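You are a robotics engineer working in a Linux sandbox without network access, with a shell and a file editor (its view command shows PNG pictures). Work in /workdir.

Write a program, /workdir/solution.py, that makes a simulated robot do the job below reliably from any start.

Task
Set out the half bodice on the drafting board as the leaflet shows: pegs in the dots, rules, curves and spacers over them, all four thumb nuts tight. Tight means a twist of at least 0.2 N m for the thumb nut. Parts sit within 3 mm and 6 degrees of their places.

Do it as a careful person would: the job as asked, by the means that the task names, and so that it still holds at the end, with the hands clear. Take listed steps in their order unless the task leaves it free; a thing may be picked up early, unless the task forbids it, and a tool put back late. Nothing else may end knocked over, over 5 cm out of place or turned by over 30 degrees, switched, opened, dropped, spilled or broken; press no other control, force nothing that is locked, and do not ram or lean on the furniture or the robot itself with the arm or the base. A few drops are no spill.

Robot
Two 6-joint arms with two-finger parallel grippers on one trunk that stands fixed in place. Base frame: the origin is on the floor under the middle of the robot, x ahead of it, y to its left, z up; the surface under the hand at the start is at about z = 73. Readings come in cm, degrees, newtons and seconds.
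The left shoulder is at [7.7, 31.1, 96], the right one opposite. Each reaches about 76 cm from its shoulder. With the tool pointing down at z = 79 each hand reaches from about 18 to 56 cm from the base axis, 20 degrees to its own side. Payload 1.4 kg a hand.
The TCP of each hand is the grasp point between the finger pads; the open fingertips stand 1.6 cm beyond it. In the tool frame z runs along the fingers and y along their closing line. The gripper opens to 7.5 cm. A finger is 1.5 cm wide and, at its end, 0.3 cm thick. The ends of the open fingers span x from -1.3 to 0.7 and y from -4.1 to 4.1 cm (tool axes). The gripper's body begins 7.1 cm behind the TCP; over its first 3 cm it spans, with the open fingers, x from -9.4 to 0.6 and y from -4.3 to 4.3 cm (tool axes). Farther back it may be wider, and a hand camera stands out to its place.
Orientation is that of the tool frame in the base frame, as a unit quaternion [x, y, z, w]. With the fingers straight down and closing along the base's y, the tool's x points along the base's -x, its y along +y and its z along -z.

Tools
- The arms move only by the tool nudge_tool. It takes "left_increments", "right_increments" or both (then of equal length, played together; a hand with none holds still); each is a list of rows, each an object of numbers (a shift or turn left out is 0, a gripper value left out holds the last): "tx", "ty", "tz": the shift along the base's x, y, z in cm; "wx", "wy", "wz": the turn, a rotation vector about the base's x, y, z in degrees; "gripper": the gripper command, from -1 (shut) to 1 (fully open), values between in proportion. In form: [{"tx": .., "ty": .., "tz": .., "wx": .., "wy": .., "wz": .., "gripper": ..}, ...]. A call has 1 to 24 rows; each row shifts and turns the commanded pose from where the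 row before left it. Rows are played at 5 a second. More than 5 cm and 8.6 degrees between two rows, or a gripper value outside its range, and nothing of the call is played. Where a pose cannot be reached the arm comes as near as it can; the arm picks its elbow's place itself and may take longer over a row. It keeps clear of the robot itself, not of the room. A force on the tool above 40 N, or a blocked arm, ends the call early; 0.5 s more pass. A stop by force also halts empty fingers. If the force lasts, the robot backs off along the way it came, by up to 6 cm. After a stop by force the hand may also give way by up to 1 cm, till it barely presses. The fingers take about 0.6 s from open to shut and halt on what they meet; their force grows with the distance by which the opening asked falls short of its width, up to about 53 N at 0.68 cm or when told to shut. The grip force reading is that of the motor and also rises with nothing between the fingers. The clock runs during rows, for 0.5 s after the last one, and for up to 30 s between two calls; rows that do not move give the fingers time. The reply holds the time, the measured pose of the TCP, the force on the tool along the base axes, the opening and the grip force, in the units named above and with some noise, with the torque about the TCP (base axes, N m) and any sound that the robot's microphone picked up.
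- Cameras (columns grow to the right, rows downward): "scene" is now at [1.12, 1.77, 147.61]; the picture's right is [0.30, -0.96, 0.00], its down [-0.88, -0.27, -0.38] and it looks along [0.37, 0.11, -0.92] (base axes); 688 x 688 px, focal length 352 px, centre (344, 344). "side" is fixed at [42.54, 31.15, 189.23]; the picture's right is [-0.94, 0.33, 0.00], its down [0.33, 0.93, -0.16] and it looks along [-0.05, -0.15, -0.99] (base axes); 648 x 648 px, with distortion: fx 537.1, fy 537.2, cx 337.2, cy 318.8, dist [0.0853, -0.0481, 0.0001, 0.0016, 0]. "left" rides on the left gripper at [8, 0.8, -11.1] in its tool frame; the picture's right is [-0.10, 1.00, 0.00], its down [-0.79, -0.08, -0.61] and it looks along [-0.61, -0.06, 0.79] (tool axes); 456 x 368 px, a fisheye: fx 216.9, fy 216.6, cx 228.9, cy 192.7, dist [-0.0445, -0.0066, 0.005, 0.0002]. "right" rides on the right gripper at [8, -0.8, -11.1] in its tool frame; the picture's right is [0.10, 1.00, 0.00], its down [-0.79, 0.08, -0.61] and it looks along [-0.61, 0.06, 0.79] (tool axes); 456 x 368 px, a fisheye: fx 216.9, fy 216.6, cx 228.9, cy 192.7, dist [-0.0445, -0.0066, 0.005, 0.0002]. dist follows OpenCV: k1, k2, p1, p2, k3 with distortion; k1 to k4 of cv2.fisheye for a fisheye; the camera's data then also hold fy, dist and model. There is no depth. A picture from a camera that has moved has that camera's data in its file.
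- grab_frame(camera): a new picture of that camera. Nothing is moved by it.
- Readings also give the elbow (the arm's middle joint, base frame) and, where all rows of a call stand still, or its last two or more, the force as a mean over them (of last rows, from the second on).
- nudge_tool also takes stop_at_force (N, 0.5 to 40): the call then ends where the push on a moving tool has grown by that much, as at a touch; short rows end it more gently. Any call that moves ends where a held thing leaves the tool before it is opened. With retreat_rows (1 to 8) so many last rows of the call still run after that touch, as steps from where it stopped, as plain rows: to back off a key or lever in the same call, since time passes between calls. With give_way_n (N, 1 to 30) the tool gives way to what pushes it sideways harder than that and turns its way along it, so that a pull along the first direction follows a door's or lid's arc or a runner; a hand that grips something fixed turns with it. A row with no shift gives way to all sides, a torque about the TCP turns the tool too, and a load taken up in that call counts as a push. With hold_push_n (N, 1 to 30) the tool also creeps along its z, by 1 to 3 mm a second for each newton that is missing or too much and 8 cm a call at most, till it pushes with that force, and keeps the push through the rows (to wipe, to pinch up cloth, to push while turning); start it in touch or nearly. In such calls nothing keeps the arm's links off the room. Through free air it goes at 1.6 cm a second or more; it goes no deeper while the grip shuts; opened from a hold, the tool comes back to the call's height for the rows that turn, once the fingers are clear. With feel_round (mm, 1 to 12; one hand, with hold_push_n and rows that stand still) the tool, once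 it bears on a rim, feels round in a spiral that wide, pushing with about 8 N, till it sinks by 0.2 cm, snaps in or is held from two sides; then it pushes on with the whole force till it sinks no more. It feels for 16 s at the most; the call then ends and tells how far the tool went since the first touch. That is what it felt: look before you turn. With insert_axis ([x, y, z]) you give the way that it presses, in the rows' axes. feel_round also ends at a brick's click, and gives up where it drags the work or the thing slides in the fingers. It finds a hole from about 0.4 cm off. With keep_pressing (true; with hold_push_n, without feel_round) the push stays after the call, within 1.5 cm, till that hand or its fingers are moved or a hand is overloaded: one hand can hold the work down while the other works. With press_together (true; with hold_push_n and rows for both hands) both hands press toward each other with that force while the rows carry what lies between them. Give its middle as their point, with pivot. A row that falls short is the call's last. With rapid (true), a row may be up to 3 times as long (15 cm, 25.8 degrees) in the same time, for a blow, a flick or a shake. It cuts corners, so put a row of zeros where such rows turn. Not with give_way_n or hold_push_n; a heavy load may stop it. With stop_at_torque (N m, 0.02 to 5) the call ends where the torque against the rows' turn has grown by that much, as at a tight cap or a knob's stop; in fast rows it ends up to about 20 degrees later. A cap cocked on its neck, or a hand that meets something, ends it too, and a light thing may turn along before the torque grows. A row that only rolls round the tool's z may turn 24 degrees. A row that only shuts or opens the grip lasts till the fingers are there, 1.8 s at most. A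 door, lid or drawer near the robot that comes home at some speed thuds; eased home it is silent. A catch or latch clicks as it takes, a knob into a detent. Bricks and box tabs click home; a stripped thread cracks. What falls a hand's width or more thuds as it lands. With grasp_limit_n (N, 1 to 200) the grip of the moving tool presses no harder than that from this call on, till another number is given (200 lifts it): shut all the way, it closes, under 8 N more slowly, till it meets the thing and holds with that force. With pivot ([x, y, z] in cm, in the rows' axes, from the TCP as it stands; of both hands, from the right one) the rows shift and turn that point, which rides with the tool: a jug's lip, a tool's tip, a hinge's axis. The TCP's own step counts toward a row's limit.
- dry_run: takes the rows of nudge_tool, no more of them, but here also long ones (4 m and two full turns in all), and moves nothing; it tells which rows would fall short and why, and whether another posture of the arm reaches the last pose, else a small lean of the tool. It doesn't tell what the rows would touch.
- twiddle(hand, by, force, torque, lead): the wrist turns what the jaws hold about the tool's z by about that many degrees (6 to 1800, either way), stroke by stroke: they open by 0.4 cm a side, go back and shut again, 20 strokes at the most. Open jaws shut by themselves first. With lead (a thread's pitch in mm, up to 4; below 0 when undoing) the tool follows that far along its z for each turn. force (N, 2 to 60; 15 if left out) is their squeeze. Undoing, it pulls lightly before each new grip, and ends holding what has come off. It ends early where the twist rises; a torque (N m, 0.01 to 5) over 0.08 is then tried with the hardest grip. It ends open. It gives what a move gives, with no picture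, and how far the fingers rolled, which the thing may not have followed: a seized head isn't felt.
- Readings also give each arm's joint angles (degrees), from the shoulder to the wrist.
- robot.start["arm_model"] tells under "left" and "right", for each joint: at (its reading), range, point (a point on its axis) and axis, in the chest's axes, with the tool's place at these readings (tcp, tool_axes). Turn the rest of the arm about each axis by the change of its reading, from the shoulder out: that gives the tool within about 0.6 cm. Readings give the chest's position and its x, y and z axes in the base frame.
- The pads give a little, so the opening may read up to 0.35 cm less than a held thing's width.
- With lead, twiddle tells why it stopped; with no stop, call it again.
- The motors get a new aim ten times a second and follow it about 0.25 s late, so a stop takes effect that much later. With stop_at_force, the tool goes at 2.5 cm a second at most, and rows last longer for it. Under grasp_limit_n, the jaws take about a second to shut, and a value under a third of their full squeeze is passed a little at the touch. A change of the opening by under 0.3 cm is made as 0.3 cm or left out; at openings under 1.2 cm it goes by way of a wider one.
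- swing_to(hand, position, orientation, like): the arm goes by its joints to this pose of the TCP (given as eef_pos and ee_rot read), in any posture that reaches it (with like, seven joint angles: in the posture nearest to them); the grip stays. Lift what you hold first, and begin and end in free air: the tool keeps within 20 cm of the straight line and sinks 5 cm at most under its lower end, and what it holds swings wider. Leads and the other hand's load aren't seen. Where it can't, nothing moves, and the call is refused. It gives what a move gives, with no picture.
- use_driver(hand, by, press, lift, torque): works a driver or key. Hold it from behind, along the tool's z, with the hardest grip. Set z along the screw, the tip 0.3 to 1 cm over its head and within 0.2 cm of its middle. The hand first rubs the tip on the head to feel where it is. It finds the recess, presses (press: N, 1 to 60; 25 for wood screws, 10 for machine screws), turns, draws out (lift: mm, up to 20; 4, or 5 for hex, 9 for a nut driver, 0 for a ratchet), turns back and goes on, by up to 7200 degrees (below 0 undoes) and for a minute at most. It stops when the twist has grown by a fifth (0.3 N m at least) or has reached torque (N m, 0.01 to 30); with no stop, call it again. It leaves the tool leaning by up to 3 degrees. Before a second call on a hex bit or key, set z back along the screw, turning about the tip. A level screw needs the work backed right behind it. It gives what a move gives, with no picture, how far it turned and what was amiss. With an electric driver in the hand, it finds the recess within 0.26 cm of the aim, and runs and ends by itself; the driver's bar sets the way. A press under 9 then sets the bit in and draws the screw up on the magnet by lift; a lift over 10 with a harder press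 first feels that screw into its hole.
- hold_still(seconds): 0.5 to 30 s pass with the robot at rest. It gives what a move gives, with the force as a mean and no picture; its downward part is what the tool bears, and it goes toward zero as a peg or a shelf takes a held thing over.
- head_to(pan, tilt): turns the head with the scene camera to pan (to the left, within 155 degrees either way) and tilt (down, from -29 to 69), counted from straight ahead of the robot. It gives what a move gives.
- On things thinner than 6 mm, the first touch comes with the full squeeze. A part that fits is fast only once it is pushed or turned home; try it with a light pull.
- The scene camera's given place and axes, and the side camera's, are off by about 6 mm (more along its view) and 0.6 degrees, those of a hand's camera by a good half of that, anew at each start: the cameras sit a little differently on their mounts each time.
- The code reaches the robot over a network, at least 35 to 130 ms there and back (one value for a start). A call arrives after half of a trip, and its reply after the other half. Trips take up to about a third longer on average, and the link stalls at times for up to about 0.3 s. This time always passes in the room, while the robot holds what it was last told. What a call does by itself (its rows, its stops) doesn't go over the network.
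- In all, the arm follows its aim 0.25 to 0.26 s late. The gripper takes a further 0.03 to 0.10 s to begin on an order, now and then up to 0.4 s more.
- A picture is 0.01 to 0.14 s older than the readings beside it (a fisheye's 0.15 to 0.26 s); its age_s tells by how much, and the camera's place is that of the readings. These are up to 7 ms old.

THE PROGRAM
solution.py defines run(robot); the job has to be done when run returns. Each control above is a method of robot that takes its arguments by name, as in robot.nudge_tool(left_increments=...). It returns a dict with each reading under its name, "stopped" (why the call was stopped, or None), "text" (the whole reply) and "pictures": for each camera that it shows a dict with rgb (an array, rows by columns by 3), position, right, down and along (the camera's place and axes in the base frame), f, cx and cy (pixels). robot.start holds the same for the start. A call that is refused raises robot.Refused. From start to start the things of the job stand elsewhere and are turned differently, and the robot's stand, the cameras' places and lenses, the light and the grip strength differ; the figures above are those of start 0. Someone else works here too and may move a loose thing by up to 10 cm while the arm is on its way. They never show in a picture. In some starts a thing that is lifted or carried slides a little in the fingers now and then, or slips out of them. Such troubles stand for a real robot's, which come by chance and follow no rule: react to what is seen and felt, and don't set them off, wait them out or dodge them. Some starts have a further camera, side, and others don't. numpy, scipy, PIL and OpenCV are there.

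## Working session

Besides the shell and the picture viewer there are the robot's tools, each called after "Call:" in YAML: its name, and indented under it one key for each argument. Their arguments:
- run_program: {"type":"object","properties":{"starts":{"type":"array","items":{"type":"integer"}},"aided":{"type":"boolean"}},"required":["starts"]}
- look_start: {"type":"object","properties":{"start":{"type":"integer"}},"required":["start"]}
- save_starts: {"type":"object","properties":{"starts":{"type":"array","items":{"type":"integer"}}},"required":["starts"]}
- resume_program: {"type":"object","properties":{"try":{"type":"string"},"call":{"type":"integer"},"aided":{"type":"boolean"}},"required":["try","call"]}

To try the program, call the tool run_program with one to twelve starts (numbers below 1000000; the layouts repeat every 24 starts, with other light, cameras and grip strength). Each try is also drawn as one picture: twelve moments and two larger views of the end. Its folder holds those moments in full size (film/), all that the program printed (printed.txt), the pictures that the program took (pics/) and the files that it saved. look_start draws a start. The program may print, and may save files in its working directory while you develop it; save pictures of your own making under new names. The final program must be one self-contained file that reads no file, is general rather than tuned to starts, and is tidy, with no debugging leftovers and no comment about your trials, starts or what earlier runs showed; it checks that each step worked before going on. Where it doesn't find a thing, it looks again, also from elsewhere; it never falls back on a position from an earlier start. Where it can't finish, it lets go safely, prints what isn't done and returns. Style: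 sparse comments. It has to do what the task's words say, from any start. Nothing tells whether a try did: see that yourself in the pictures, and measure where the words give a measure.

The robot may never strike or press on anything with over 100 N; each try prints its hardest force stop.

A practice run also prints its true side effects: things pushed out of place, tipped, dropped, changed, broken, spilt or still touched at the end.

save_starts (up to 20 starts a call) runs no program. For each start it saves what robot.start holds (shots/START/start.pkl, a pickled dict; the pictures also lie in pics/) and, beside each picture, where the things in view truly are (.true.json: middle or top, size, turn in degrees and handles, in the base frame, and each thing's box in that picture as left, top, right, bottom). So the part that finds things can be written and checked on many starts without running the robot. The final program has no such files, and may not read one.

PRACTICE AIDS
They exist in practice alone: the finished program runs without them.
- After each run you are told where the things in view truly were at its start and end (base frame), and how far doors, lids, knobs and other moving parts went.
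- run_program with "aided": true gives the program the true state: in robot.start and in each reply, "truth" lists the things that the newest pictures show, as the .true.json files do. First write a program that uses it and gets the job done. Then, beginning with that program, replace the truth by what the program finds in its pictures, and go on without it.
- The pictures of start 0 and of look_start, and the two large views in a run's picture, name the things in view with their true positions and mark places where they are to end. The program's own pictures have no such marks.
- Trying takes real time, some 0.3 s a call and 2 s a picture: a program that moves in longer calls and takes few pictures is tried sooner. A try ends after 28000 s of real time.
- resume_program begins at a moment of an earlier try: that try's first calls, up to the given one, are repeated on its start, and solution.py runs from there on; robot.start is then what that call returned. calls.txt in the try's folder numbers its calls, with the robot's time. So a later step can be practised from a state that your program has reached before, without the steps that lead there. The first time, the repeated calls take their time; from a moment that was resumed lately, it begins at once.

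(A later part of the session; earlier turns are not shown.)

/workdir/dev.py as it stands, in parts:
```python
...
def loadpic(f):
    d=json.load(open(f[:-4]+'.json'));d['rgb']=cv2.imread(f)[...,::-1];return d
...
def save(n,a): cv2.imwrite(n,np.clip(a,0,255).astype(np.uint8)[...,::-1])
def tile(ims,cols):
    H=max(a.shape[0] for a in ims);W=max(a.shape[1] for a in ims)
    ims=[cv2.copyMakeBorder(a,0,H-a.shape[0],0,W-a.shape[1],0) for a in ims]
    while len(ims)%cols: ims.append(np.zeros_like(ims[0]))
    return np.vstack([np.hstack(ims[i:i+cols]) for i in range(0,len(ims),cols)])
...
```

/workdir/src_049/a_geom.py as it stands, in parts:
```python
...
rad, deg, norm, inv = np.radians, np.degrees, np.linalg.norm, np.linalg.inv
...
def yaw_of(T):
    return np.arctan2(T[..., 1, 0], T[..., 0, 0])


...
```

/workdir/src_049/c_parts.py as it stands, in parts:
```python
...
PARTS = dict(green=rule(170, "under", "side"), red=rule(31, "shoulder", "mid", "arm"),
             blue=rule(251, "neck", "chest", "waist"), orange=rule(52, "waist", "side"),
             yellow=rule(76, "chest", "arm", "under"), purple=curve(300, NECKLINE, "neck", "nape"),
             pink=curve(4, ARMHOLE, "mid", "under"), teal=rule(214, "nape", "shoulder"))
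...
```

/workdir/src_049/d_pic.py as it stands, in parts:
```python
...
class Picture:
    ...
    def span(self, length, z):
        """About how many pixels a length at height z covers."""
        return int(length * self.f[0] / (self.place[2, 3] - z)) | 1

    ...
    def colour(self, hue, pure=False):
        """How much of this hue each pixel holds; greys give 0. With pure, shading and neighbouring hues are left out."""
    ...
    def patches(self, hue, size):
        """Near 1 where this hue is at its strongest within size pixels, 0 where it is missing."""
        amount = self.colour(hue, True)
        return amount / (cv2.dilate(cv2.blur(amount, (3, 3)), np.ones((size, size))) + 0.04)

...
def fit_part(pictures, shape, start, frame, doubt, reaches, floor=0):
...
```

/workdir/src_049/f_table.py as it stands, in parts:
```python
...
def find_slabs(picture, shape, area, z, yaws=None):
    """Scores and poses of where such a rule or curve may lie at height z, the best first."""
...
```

```bash
cd /workdir; cat src/f_table.py; cat src/c_parts.py
```

```text
# ---------------------------------------------------------------- what stands where

WORK_AREA = ((14, 82), (-55, 84))
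LEAFLET = box(6.0, 22.0) + (5.2, 0, 0)
LEAFLET_TOP = TABLE + 36
CARRY = TOP + 6.0
DETOURS = (0, 0), (0, 3), (4, 1), (-4, 1), (8, 2), (0, 8), (-8, 4), (14, 4), (8, 10), (20, 8)


class Thing:
    def __init__(self, name, shape, pose=None):
        self.name, self.shape, self.pose = name, shape, pose
        self.lifted, self.traced, self.face_known, self.place = False, False, True, None
        self.turned, self.spared, self.tight = 0.0, 0, False


class Relief:
    """Heights of everything on the table, also widened by some margins."""
    STEP, CORNER, MARGINS = 0.2, np.array([-30.0, -90.0]), (0.2, 0.4, 0.6, 1.2)

    def __init__(self, solids):
        z = np.full((650, 1000), TABLE, np.float32)
        for outline, top in sorted(solids, key=lambda solid: solid[1]):
            cells = np.rint(((outline[:, :2] - self.CORNER) / self.STEP - 0.5)[:, ::-1] * 16).astype(np.int32)
            cv2.fillPoly(z, [cells], float(top), shift=4)
        sizes = [2 * round(m / self.STEP) - 1 for m in self.MARGINS]
        self.maps = [cv2.dilate(z, cv2.getStructuringElement(cv2.MORPH_ELLIPSE, (s, s))) for s in sizes]
        self.maps.append(cv2.morphologyEx(z, cv2.MORPH_OPEN, np.ones((7, 7))))

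    def height(self, X, level=-1):
        """The heights under points; with no level given, pins are left out."""
        cell = ((X[..., :2] - self.CORNER) / self.STEP).astype(int)
        return self.maps[level][cell[..., 0].clip(0, 649), cell[..., 1].clip(0, 999)]

    def shown(self, picture, X):
        """Which points the picture shows with nothing in front of them."""
        line = X[..., None, :] + unit(picture.place[:3, 3] - X)[..., None, :] * np.arange(0.6, 3.1, 0.8)[:, None]
        return picture.shows(X) & (self.height(line) < line[..., 2]).all(-1)

    def depth(self, X, level):
        """How deep the deepest of each set of points lies in something."""
        return (self.height(X, level) - X[..., 2]).max(-1)

    def screens(self, T):
        """Whether something stands between the pads at T and the hand camera a little higher up."""
        t = np.linspace(0.1, 0.8, 8)[:, None]
        return self.depth(apply(T, PAD + t * (LENS - PAD)) + 2 * t * UP, -1) > 0

    def crowding(self, T, opening):
        """What it costs to have the hand and its camera at each of the poses T; infinite where they would touch."""
        tips, roots = apply(T, finger_points(opening, FINGER[:5])), apply(T, finger_points(opening, FINGER[5:]))
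        body = apply(T, BODY)
        hit = (self.depth(tips, 0) > 0.25) | (self.depth(roots, 2) > -0.2) | (self.depth(body, 2) > 0.1)
        tight = 4.0 * (self.depth(tips, 1) > 0.25) + 1.5 * (self.depth(tips, 2) > 0.25)
        tight += 2.0 * (self.depth(roots, 3) > -0.5) + 2.0 * (self.depth(body, 3) > -1.5)
        tight += 4.0 * self.screens(T) + 15.0 * behind_plate(apply(T, [LENS]), apply(T, PAD) + ring(0, 1.5, 12)[0]).mean(-1)
        room = off_plate(np.concatenate([roots, body], -2))
        return np.where(hit | (room < 0.3), np.inf, tight + 4 * np.maximum(1.8 - room, 0) ** 2)


def hide_thing(picture, shape, T, margin=0.3):
    X = apply(T, shape.core)
    sizes = 1.2 * picture.f[0] * (shape.width / 2 + margin) / norm(X - picture.place[:3, 3], axis=1)
    for uv, size in zip(np.rint(picture.pixel(X)).astype(int), sizes):
        cv2.circle(picture.open, uv.tolist(), int(size) + 2, 0, -1)


def hide_prism(picture, outline, low, high):
    X = resample(outline, 2.0)[0] * (1, 1, 0)
    picture.hide_hull(np.vstack([X + low * UP, X + high * UP]), 1)


def band(X, D, inside, outside):
    """Points just inside an outline, which count for it, and just outside, which count against it."""
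    out = np.cross(D, UP)
    return np.vstack([X - inside * out, X + outside * out]), np.repeat([1, -1], len(X)) / len(X)


def find_slabs(picture, shape, area, z, yaws=None):
    """Scores and poses of where such a rule or curve may lie at height z, the best first."""
    X, weights = band(shape.outline, shape.ways, 0.45, 0.7)
    layers = [(np.minimum(picture.patches(shape.hue, picture.span(5, z)) / 0.6, 1) - 0.5, X, weights)]
    if yaws is None:
        yaws = rad(np.arange(0, 180 if shape.reversible or shape.lopsided else 360, 3))
    return [(score, levelled(T, z)) for score, T in picture.search(layers, z + 0.7 * THICK, area, yaws) if score > 0.3]


def rim_matcher(pictures, shape):
    """A function that scores a nut or spacer near a pose by its rims alone: its top may gleam like the table."""
    levels = [np.log(p.rgb.max(2) + 20) / 0.3 if shape is SPACER else p.colour(GOLD) / -15 for p in pictures]

    def match(known, radius, step=0.08):
        steps = np.arange(-radius, radius, step)
        offsets, rims = vec(steps[:, None], steps, 0), []

        def rises(X, D):
            n = picture.edge_axes(known, X, D)[2]
            uv = picture.pixel(apply(known, X) + offsets[:, :, None])
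            rise = picture.sample(level, uv + 1.3 * n) - picture.sample(level, uv - 1.3 * n)
            return np.clip(rise, -1, 1) * picture.sample(picture.open, uv)

        for picture, level in zip(pictures, levels):
            eye = picture.eye(known)
            rims.append(rises(*shape.silhouette(eye)))
            if shape is SPACER:
                rims.append(np.abs(rises(*shape.hole_rims(eye))))
                if len(shape.wall_top(eye)[0]):
                    rims.append(-rises(*shape.wall_top(eye)))
        score = np.concatenate(rims, 2).mean(2).astype(np.float32)
        return [(score[p], shift(offsets[p]) @ known) for p in summits(score, 21, 0.25)]

    return match


def disc_spots(picture, shape, area, z):
    """Where something like a nut or spacer stands out from the ground on nearly all sides."""
    step, radius = 0.15, shape.width / 2
    xs, ys = (np.arange(lo - 3, hi + 3, step) for lo, hi in area)
    uv = picture.pixel(vec(xs[:, None], ys, z + 0.6 * shape.height))
    if shape is SPACER:
        image = -np.log(picture.rgb.max(2) + 10) - 0.5 * np.ptp(picture.rgb, axis=2) / (picture.grey + 15)
    else:
        image = picture.patches(GOLD, picture.span(5, z))
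    view, seen = cv2.GaussianBlur(picture.sample(image, uv), (0, 0), 1.3), picture.sample(picture.open, uv) > 0
    steps = []
    for way in ring(0, 1, 16)[0][:, :2]:
        inner, outer = (-np.rint(way * r / step).astype(int) for r in (0.62 * radius, radius + 0.75))
        steps.append((np.roll(view, inner, (0, 1)) - np.roll(view, outer, (0, 1))) * np.roll(seen, inner, (0, 1)))
    score = cv2.GaussianBlur(np.sort(np.minimum(steps, 0.7), 0)[2:8].mean(0), (0, 0), 1)[20:-20, 20:-20]
    return [shift((xs[i + 20], ys[j + 20], z)) for i, j in summits(score, 21, 0.1, 50)]


def find_discs(picture, shape, area, z):
    match = rim_matcher([picture], shape)
    return best_first(found for T in disc_spots(picture, shape, area, z) for found in match(T, 0.5)[:1])


def best_first(scored):
    return sorted(scored, key=lambda item: -item[0])


def square(T, reach):
    return [(c - reach, c + reach) for c in T[:2, 3]]


def find_leaflet(picture, board):
    y = np.arange(-25, 25.1, 0.5)
    weights = np.where(np.abs(y) < 21.3, 1.0, -1.0) / len(y)
    layers = [(picture.contrast(), np.vstack([vec(0.5, y, 0), vec(-0.7, y, 0)]), np.r_[weights, -weights])]
    return picture.search(layers, TABLE, ((board[0, 3] + 19, 78), (-20, 50)), rad(np.arange(-24, 25, 1.5)))[0][1]


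def find_rack(picture):
    X, weights = band(*resample(RACK, 0.4), 0.6, 1.3)
    layers = [(np.minimum(picture.colour(WOOD, True) / 0.13, 1) - 0.5, X, weights)]
    score, T = picture.search(layers, RACK_TOP - 0.6, WORK_AREA, rad(np.arange(0, 180, 2)))[0]
    return levelled(T, TABLE) if score > 0.35 else None


def polar(arm, T):
    """A tool pose as reach, heading, height, yaw from that heading, tilt and roll."""
    x, y, z = T[:3, 3] - arm.foot * (1, 1, 0)
    heading = np.arctan2(y, x)
    yaw, pitch, roll = Rotation.from_matrix(T[:3, :3] @ about(1, np.pi)).as_euler("ZYX")
    return np.array([np.hypot(x, y), heading, z, wrap(yaw - heading), -pitch, roll])


def from_polar(arm, c):
    r, heading, z, yaw, tilt, roll = np.moveaxis(np.asarray(c, float), -1, 0)
    R = about(2, heading + yaw) @ about(1, -tilt) @ about(0, roll) @ about(1, np.pi)
    return pose(R, vec(r * np.cos(heading), r * np.sin(heading), z) + arm.foot * (1, 1, 0))


class Table:
    """The robot's knowledge of the table, and its ways of moving and looking over it."""

    def __init__(self, robot):
        self.robot = robot
        self.arms = [Arm(robot, "left"), Arm(robot, "right")]
        self.board = self.leaflet = self.rack = None
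        self.scene_error = np.eye(4)
        self.things = []

    def relief(self, *without):
        solids = []
        if self.board is not None:
            solids += [(apply(self.board, BOARD), TOP), (apply(self.leaflet, LEAFLET), LEAFLET_TOP)]
            solids += [(apply(self.board, PEG.outline + STUDS[s]), TOP + STUD_HEIGHT[s]) for s in STUDS]
        if self.rack is not None:
            solids.append((apply(self.rack, RACK), RACK_TOP))
        for thing in self.things:
            if thing not in without and thing.pose is not None:
                X = apply(thing.pose, thing.shape.hull)
                rim = cv2.convexHull(np.float32(X[:, :2]))[:, 0] if thing.shape.round else X[:len(thing.shape.outline)]
                solids.append((rim, X[:, 2].max()))
        return Relief(solids)

    def travel(self, arm, T, opening=None):
        self.park(self.other(arm))
        self.swing(arm, T, opening)

    def other(self, arm):
        return self.arms[arm is self.arms[0]]

    def swing(self, arm, T, opening=None):
        """Swing round the arm's foot to T, drawing in or rising where something is in the way."""
        arm.parked = False
        a, b = polar(arm, arm.tool), polar(arm, T)
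        relief = self.relief(arm.load and arm.load[0])
        fingers = finger_points(max(arm.opening, opening or 0), FINGER[::2])
        carried = fingers[:1] if arm.load is None else apply(arm.load[1], arm.load[0].shape.hull[::5])
        t = np.linspace(0, 1, 41)[:, None]
        hump = np.minimum(1, 4 * np.minimum(t, 1 - t))
        options = []
        for by_joints, (inward, upward) in product((False, True), DETOURS):
            s = t if inward == upward == 0 else np.clip(1.3 * t - 0.15, 0, 1)
            path = arm.true(arm.q + s * (arm.solve(T) - arm.q)) if by_joints else from_polar(arm, a + s * (b - a))
            outward = unit((path[:, :3, 3] - arm.foot) * (1, 1, 0))
            path = shift(np.sin(hump * np.pi / 2) * (upward * UP - inward * outward)) @ path
            hand, load = apply(path, np.vstack([fingers, BODY])), apply(path, carried)
            faults = np.maximum(-slack(arm.solve(path, 1)), 0) + np.maximum(relief.depth(hand, 3) + 1.0, 0)
            faults += np.maximum(relief.depth(load, 3) + 1.0, 0)
            faults += np.maximum(1.2 - np.minimum(off_plate(hand), off_plate(load, PLATE_Z[0] - 1.3)), 0)
            options.append((faults[2:-2].sum() + 0.01 * len(options), path))
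            if options[-1][0] < 0.2:
                break
        q = arm.solve(min(options, key=lambda option: option[0])[1])
        strides = np.abs(deg(np.diff(q, axis=0))) / (4.5, 4.5, 6, 6, 6, 7)
        s = np.r_[0, np.cumsum(strides.max(1) + 1e-6)]
        at = s[-1] * eased(int(1.4 * s[-1]) + 3)
        if not arm.follow(np.stack([np.interp(at, s, joint) for joint in q.T], 1), opening=opening):
            raise Trouble(f"the {arm.hand} arm was stopped on its way: {arm.reply['stopped']}")

    def park(self, arm):
        """Take an arm out of the head camera's way. A load stays over the table."""
        aside = (29, arm.side * rad(85), 97) if arm.load is None else (32, rad(25) * (arm.side > 0), 90)
        if not arm.parked:
            self.swing(arm, from_polar(arm, (*aside, 0, 0, 0)))
        arm.parked = True

    def park_all(self):
        for arm in sorted(self.arms, key=lambda arm: arm.load is not None):
            self.park(arm)

    def scene(self):
        self.park_all()
        picture = Picture(self.robot.grab_frame(camera="scene")["pictures"]["scene"])
        picture.place = picture.place @ self.scene_error
        u, v = picture.pixel(grid(range(22, 58), range(-35, 65), [TABLE])).astype(int).clip(0, len(picture.grey) - 1).T
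        picture.balance(picture.rgb[v, u])
        hide_prism(picture, box(PLATE_X, PLATE_Y), *PLATE_Z)
        return picture

    def hide_known(self, picture, without=None, only_placed=False):
        for thing in self.things:
            if thing is not without and thing.pose is not None and (thing.place is not None or not only_placed):
                hide_thing(picture, thing.shape, thing.pose)

    def see_board(self, picture, wide=False):
        """The board's pose as this hand picture shows it; None if it is not made out."""
        camera = picture.place
        frame = shift(camera[:3, 3] + 14 * camera[:3, 2])
        doubt, reaches = np.r_[[rad(0.3)] * 3, 0.4, 0.4, 0.15], (7, 4, 2, 1.5)
        if wide:
            picture.aim_at_board(self.board)
            doubt, reaches = np.r_[[rad(4)] * 3, 2, 2, 2], (10, 8, 6, 4, 2, 1.5)
        T, share, count = picture.fit_board(self.board, frame, doubt, reaches)
        T, picture.place = camera @ inv(picture.place) @ T, camera
        picture.quality = share, count  #D
        enough = count > 90 and share > 0.6 if wide else count > 6 and share > 0.5
        return T if enough else None

    def board_in_view(self, arm, T):
        """How much of the board's drawing the hand camera sees from each of the tool poses T."""
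        X = apply(inv(T @ arm.mount) @ self.board, LINES[0][::4])
        uv = Picture(self.robot.start["pictures"][arm.hand]).project(X)
        return ((norm(uv - (228, 140), axis=-1) < 170) & (np.abs(uv[..., 1] - 110) < 100) & (norm(X, axis=-1) < 38)).mean(1)

    def viewpoints(self, arm, count):
        """Poses, as unlike as can be, from which the hand camera sees much of the board."""
        n, rng = 6000, np.random.default_rng(0)
        T = from_polar(arm, rng.uniform((22, -1.1, 84, -1.8, -0.25, 0), (60, 1.3, 91, 1.8, 0.65, 0), (n, 6)))
        q, seen, hand = arm.solve(T, 1), self.board_in_view(arm, T), apply(T, BODY)
        free = (slack(q) > 4) & (self.relief().depth(hand + (4, 0, 0), 3) < -6) & (hand[..., 0].min(1) > PLATE_X + 1)
        good = np.flatnonzero(free & (seen >= min(0.5, np.sort(seen[free])[-60])))
        chosen = [good[np.argmax(seen[good] + 0.02 * T[good, 2, 3] - 0.2 * np.abs(q[good, 5]))]]
        spread = q[good] * (1, 2, 1, 2, 2, 1)
        while len(chosen) < count:
            gaps = norm(spread[:, None] - q[chosen] * (1, 2, 1, 2, 2, 1), axis=2).min(1)
            chosen.append(good[gaps.argmax()])
        return T[chosen]

    def touching_poses(self, arm):
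        """Two poses with the fingertips on the bare board and much of its drawing in view."""
        x, y, yaw = grid(np.arange(-16, 20, 3), np.arange(-9, 13, 3), rad(np.arange(0, 360, 20))).T
        T = self.board @ flat(x, y, 0, yaw) @ hand_over(rad(10))
        costs = pose_costs(arm, self.relief(), T, 4.0) - 8 * self.board_in_view(arm, T)
        first = T[costs.argmin()]
        return first, T[(costs + 10 * (norm((T - first)[:, :3, 3], axis=1) < 5)).argmin()]

    def view_board(self, arm, touching=False):
        view = arm.look()
        seen = self.see_board(view, wide=True)
        if seen is None:
            return []
        view.board, view.touching = inv(view.place) @ seen, touching
        view.tips = [(side, view.fingertip(arm.tool, view.opening, side)) for side in (-1, 1) if not touching]
        return [view]

    def calibrate(self, arm, board_doubt):
        views, agree = [], 0
        for k, T in enumerate(self.viewpoints(arm, 18)):
            self.travel(arm, T, opening=(7.5, 2.5)[k % 2])
            arm.hold()
            views += self.view_board(arm)
            if views:
                board, agree = arm.calibrate(views, self.board, board_doubt)
            if agree >= 10:
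                break
        if agree < 6:
            raise Trouble(f"the {arm.hand} hand's camera does not make out the board")
        given, self.board = self.board, board
        for T in self.touching_poses(arm):
            self.travel(arm, lift(6) @ T, opening=2.5)
            arm.line(lift(0.4) @ T)
            touching = abs(arm.touch(TOP)) < 0.55
            views += self.view_board(arm, touching)
            note("touch", touching, lowest_corner(arm.tool, arm.opening) - TOP, lowest_corner(inv(arm.mount @ views[-1].board), arm.opening), views[-1].quality)  #D
            arm.line(lift(6) @ T, rest=0)
        self.board = arm.calibrate(views, given, board_doubt)[0]
        note("calibrated", [lowest_corner(inv(arm.mount @ v.board), v.opening).round(3) for v in views if v.touching], deg(arm.errors[:6]), arm.errors[17:])  #D

    def move_board(self, board):
        self.board = levelled(board, TOP)
        for thing in self.things:
            if thing.place is not None:
                thing.pose = self.board @ thing.place.pose

    def follow_board(self, picture):
        """Check in a head picture whether the board has been pushed. True if so."""
        everything = picture.open.copy()
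        self.hide_known(picture, only_placed=True)
        doubt = (1e-4, 1e-4, 0.03, 0.5, 0.5, 1e-3)
        fits = [picture.fit_board(self.board, self.board, doubt, (4, 3, 2, 1.5))]
        picture.open = everything
        if fits[0][1] < 0.6:
            guess = picture.find_board(yaw_of(self.board) + rad(np.arange(-40, 41, 2)))
            fits += [picture.fit_board(start, start, doubt, (4, 3, 2, 1.5)) for start in (guess, self.board)]
            fits = fits[1:2] if fits[1][2] > 1.3 * fits[2][2] + 10 else fits[:0]
        note("follow", [f[1:] for f in fits], [norm(apply(f[0], BOARD) - apply(self.board, BOARD), axis=1).max() for f in fits])  #D
        moved = bool(fits) and norm(apply(fits[0][0], BOARD) - apply(self.board, BOARD), axis=1).max() > 0.7
        if moved:
            self.move_board(fits[0][0])
        return moved

    def survey(self):
        """Find the board and the leaflet, calibrate both arms and the head camera on the board."""
        picture = self.scene()
        self.board = picture.find_board(rad(np.arange(0, 360, 2)))
        self.leaflet = find_leaflet(picture, self.board)
        doubt = (1e-4, 1e-4, 0.03, 0.5, 0.5, 1e-3)
        self.board = levelled(picture.fit_board(self.board, self.board, doubt, (4, 3, 2, 1.5))[0], TOP)
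        self.calibrate(self.arms[0], 1.0)
        self.calibrate(self.arms[1], 0.02)
        doubt = np.r_[[rad(0.6)] * 3, 0.6, 0.6, 0.9]
        seen = picture.fit_board(self.board, picture.place, doubt, (8, 6, 4, 2, 1.5))[0]
        self.scene_error = inv(picture.place) @ self.board @ inv(seen) @ picture.place
        picture.place = picture.place @ self.scene_error
        self.leaflet = find_leaflet(picture, self.board)


# ---------------------------------------------------------------- the kit
# The pattern is drafted in inches: u from the nape to the waist, v from the centre line outward.

TABLE, TOP, THICK = 73.0, 75.2, 0.8
BOARD = box(23.5, 15.0)
RACK = box(10.0, 1.6)
RACK_TOP = 74.8
PEG_LENGTH, PEG_IN_RACK, PEG_DEPTH = 4.6, 73.5, 1.5
GOLD, WOOD = 72, 42
# How far each hue may stray downward and upward.
HUE_GAPS = {4: (45, 20), 31: (18, 14), WOOD: (25, 20), 52: (14, 16), GOLD: (24, 30), 76: (17, 35), 170: (50, 32),
            214: (32, 26), 251: (26, 32), 300: (32, 42)}


def spot(u, v):
    return vec((np.asarray(u) - 8) * 2.54, (4.75 - np.asarray(v)) * 2.54, 0)


DOTS = dict(neck=spot(3, 0), chest=spot(9, 0), shoulder=spot(1, 7.5), mid=spot(5, 7.5), arm=spot(9, 7.5))
STUDS = dict(nape=spot(0, 3.5), under=spot(9, 9.5), side=spot(16, 8.5), waist=spot(16, 0))
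STUD_HEIGHT = dict(nape=3.6, under=3.6, side=2.8, waist=2.8)
PINS = {**DOTS, **STUDS}
QUARTER = np.linspace(0, np.pi / 2, 40)
NECKLINE = spot(3 * np.cos(QUARTER), 3.5 * np.sin(QUARTER))
ARMHOLE = spot(5 + 4 * np.sin(QUARTER), 9.5 - 2 * np.cos(QUARTER))


def drawn_lines():
    strokes = [((0, 0), (16, 0)), ((0, 0), (0, 7.5)), ((0, 7.5), (5, 7.5)), ((7, 7.5), (9, 7.5)), ((9, 0), (9, 9)),
               ((9, 9.5), (16, 8.5)), ((16, 0), (16, 8.5)), ((0.25, 4.5), (1, 7.5))]
    X, D = joined([resample([spot(*a), spot(*b)], 0.5) for a, b in strokes])
    clear = norm(X[:, None] - list(PINS.values()), axis=2).min(1) > 1.1
    return X[clear], D[clear]


LINES = drawn_lines()
DOT_RIMS = joined([ring(dot, 0.75, 14) for dot in DOTS.values()])
BOARD_RIM = resample(BOARD, 0.8)


class Slab:
    """A flat part: a band of even width along a spine, with holes. Its origin is the middle of its underside."""
    reverse, face_down = None, False

    def __init__(self, hue, spine, holes, width, corner, height=THICK, collar=0.0):
        self.hue, self.width, self.height, self.collar = hue, width, height, collar
        self.round = len(spine) == 1
        self.spine, ways = (np.array(spine), vec([1], 0, 0)) if self.round else resample(spine, 0.5)
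        self.home = self.spine.mean(0)
        self.spine, self.holes = self.spine - self.home, np.array(holes) - self.home
        self.headings = np.arctan2(ways[:, 1], ways[:, 0])
        r, c = width / 2, width / 2 - corner
        arc = corner * vec(np.sin(QUARTER), -np.cos(QUARTER), 0) + (c, -c, 0)
        cap = np.vstack([arc, arc[::-1] * (1, -1, 1)])
        side = r * np.cross(ways, UP)
        loop = np.vstack([self.spine + side, apply(flat(*self.holes[-1], self.headings[-1]), cap),
                          (self.spine - side)[::-1], apply(flat(*self.holes[0], self.headings[0] + np.pi), cap)])
        self.outline, self.ways = resample(np.vstack([loop, loop[:1]]), 0.2 if self.round else 0.35)
        self.straight = not self.round and np.ptp(self.headings) < 0.01
        self.reversible = self.straight and norm(self.holes + self.holes[::-1]) < 0.1
        self.lopsided = self.straight and not self.reversible
        self.core = np.vstack([self.spine, self.holes]) + UP * height / 2
        self.middle = UP * (collar + height) / 2
        foot = self.outline * (0.55 if collar else 1)
        self.hull = np.vstack([self.outline + height * UP, self.outline + collar * UP, foot])

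    def silhouette(self, eye):
        """The outline as seen from eye: where a wall shows, its farther edge."""
        wall = np.sum((eye - self.outline) * np.cross(self.ways, UP), 1) * eye[2] > 0
        X, D = self.outline + np.outer(np.where(wall, self.collar, self.height), UP), self.ways * np.sign(eye[2])
        if self.round and norm(eye[:2]) > abs(eye[2]):
            z = np.outer(np.linspace(self.collar, self.height, 6)[1:-1], UP)
            turn = np.arccos(self.width / 2 / max(norm(eye[:2]), self.width))
            flanks = [about(2, side * turn) @ unit(eye * (1, 1, 0)) * self.width / 2 for side in (1, -1)]
            return joined([(X, D), (z + flanks[0], 0 * z + UP), (z + flanks[1], 0 * z - UP)])
        return X, D

    def wall_top(self, eye):
        wall = (np.sum(unit((eye - self.outline) * (1, 1, 0)) * np.cross(self.ways, UP), 1) > 0.4) & (eye[2] > 0)
        return self.outline[wall] + UP * self.height, self.ways[wall]

    def hole_rims(self, eye):
        X, D = joined([ring(hole + UP * self.height * (eye[2] > 0), 0.46, 12) for hole in self.holes])
        return X, -D * np.sign(eye[2])

    def creases(self, eye):
        """All edges of a round part that show from eye."""
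        near = np.cross(self.ways, UP) @ unit(eye) > 0.2
        X, D = self.outline[near], self.ways[near]
        edges = [self.silhouette(eye), (X + UP * (self.height if eye[2] > 0 else self.collar), D)]
        if abs(unit(eye)[2]) > 0.3:
            edges.append(ring(UP * self.height * (eye[2] > 0), 0.42, 20))
            edges += [(0.55 * X[::2] + z * UP, D[::2]) for z in (0, self.collar) if eye[2] < 0 < self.collar]
        return joined(edges)


class Peg:
    hue, width, height, round = GOLD, 0.8, PEG_LENGTH, True
    lopsided, reverse, face_down = False, None, False
    core = vec(0, 0, np.linspace(0.2, 4.4, 9))
    outline = ring(0, 0.4, 12)[0]
    holes, middle = np.zeros((1, 3)), UP * PEG_LENGTH / 2
    hull = np.vstack([outline + PEG_LENGTH * UP, outline])

    @staticmethod
    def silhouette(eye):
        """The sides and the top as seen from eye."""
        near = unit(eye * (1, 1, 0))
        right = np.cross(UP, near)
        z = np.outer(np.linspace(0.7, 3.9, 14), UP)
        a = np.linspace(-0.9, 0.9, 5)[:, None]
        out, way = np.cos(a) * near + np.sin(a) * right, np.cos(a) * right - np.sin(a) * near
        return joined([(z + 0.4 * right, 0 * z + UP), (z - 0.4 * right, 0 * z - UP), (PEG_LENGTH * UP - 0.24 * out, -way)])

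    @staticmethod
    def tip(eye):
        """The outline of the chamfered tip."""
        right, a = unit(np.cross(UP, eye)), np.linspace(-0.6, 0.6, 9)[:, None]
        ways = np.cos(a) * np.cross(right, unit(eye)) + np.sin(a) * right
        end, shoulder = 0.21 * unit(ways * (1, 1, 0)), 0.4 * unit(ways * (1, 1, 0)) + 0.35 * UP
        return np.where(np.sum((end - shoulder) * ways, 1)[:, None] > 0, end, shoulder), np.cross(unit(eye), ways)


def two_faced(hue, spine, pins, width, corner):
    """A part's shape. Its reverse is the mirror image that it shows when it lies face down."""
    holes = np.array([PINS[p] for p in pins])
    front, back = (Slab(hue, spine * mirror, holes * mirror, width, corner) for mirror in vec(1, (1, -1), 1))
    front.reverse, back.reverse, back.face_down = back, front, True
    return front


def rule(hue, *pins):
    return two_faced(hue, np.array([PINS[pins[0]], PINS[pins[-1]]]), pins, 2.6, 0.5), pins


def curve(hue, line, *pins):
    return two_faced(hue, line, pins, 2.4, 1.2), pins


PARTS = dict(green=rule(170, "under", "side"), red=rule(31, "shoulder", "mid", "arm"),
             blue=rule(251, "neck", "chest", "waist"), orange=rule(52, "waist", "side"),
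             yellow=rule(76, "chest", "arm", "under"), purple=curve(300, NECKLINE, "neck", "nape"),
             pink=curve(4, ARMHOLE, "mid", "under"), teal=rule(214, "nape", "shoulder"))
TO_REVERSE = pose(about(0, np.pi), THICK * UP)
PEG = Peg()
SPACER = Slab(None, [0 * UP], [0 * UP], 2.2, 1.1)
NUT = Slab(GOLD, [0 * UP], [0 * UP], 2.76, 1.38, 1.4, 0.5)


def tipped(shape, lean):
    """The pose of a round thing that leans so far, resting on the ground with its middle over the origin."""
    T = pose(about(1, lean)) @ shift(-shape.middle)
    return lift(-apply(T, shape.hull)[..., 2].min(-1)) @ T


class Place:
    """Where something is to end, and the mouths where it meets its pins or its hole, in the board's frame."""

    def __init__(self, name, shape, pins, level):
        self.name, self.shape = name, shape
        self.pose = shift((PINS[pins[0]] if shape.round else shape.home) + level * UP)
        tops = [0 if shape is PEG else STUD_HEIGHT.get(pin, PEG_LENGTH - PEG_DEPTH) for pin in pins]
        self.studs = np.array([pin in STUDS for pin in pins])
        self.mouths = np.array([PINS[pin] for pin in pins]) + np.outer(tops, UP)


def layer(level, *names):
    return [Place(f"the {name} part", *PARTS[name], level * THICK) for name in names]


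def on_pins(what, shape, **levels):
    return [Place(f"the {what} at the {pin} point", shape, [pin], level * THICK) for pin, level in levels.items()]


STEPS = (on_pins("peg", PEG, **dict.fromkeys(DOTS, -PEG_DEPTH / THICK)) + layer(0, "green", "red", "blue")
         + on_pins("spacer", SPACER, nape=0, shoulder=1, mid=1) + layer(1, "orange", "yellow", "purple")
         + layer(2, "pink", "teal") + on_pins("thumb nut", NUT, waist=2, side=2, nape=3, under=3))
```

```bash
cd /workdir; cat > an80.py <<'E'
from dev import *
d='runs/049_start141/pics/'
ims=[]
for n in ['723_left','732_right','735_right','739_right']:
    p=Picture(loadpic(d+n+'.png')); raw=loadpic(d+n+'.png')['rgb']
    sh=PARTS['pink'][0]
    col=p.colour(4,True); pa=p.patches(4,p.span(5,73))
    print(n,p.span(5,73),p.place[:3,3], raw[300:301,200],p.rgb[300:301,200])
    if 'left' in n:
        for uv in [(226,100),(226,120),(222,140),(210,157),(223,76),(250,130),(190,120)]:
            print(uv,raw[uv[1],uv[0]],p.rgb[uv[1],uv[0]],col[uv[1],uv[0]],pa[uv[1],uv[0]])
    f=find_slabs(p,sh,[(27,49),(-25,-2)],73)
    print([(round(float(s),2),T[:3,3],deg(yaw_of(T))) for s,T in f[:3]])
    for s,T in f[:1]:
        for doubt in [(rad(.2),rad(.2),.04,.4,.4,.03),(rad(3),rad(3),.04,.8,.8,1)]:
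            r=fit_part([p],sh,T,T,doubt,(6,4,2.5,1.5)); print(r[1:],r[0][:3,3])
    ims+=[p.rgb,np.dstack([col*800]*3),np.dstack([pa*255]*3)]
save('/tmp/m1.png',tile(ims,3))
E
python3 an80.py
```

```text
723_left 61 [41.79 -0.22 90.85] [[41 41 49]] [[39.65 41.71 50.11]]
(226, 100) [250 234 244] [241.74 238.04 249.55] 0.0 0.0
(226, 120) [255 230 249] [246.58 233.97 254.66] 0.0 0.0
(222, 140) [249 221 240] [240.77 224.82 245.45] 0.0 0.0
(210, 157) [251 219 240] [242.71 222.78 245.45] 0.00794581 0.027828574
(223, 76) [139  79 109] [134.41  80.36 111.48] 0.2576795 0.6459392
(250, 130) [216 201 198] [208.86 204.47 202.5 ] 0.0 0.0
(190, 120) [216 204 201] [208.86 207.52 205.57] 0.0 0.0
[]
732_right 49 [ 34.47 -17.48  95.1 ] [[117 115 124]] [[111.18 117.47 128.46]]
[(0.47, array([ 39. , -13.6,  73. ]), np.float64(-93.00000000000003))]
(np.float64(0.49137931034482757), 57) [ 38.86 -13.88  72.99]
(np.float64(0.5258620689655172), 61) [ 39.   -13.79  72.56]
735_right 53 [33.08 -5.72 93.53] [[85 80 82]] [[81.14 81.58 84.71]]
[(0.68, array([ 39.3, -13. ,  73. ]), np.float64(-93.00000000000003)), (0.49, array([41.4, -8.8, 73. ]), np.float64(87.0))]
(np.float64(0.6637931034482759), 77) [ 39.19 -13.38  72.99]
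(np.float64(0.75), 87) [ 39.32 -13.43  72.7 ]
739_right 53 [ 44.31 -22.88  93.37] [[102  94  99]] [[ 97.41  96.2  101.59]]
[(0.65, array([ 39.6, -13.9,  73. ]), np.float64(-90.00000000000001))]
(np.float64(0.9051724137931034), 105) [ 39.58 -13.79  72.99]
(np.float64(0.9310344827586207), 108) [ 39.54 -13.77  72.84]
```

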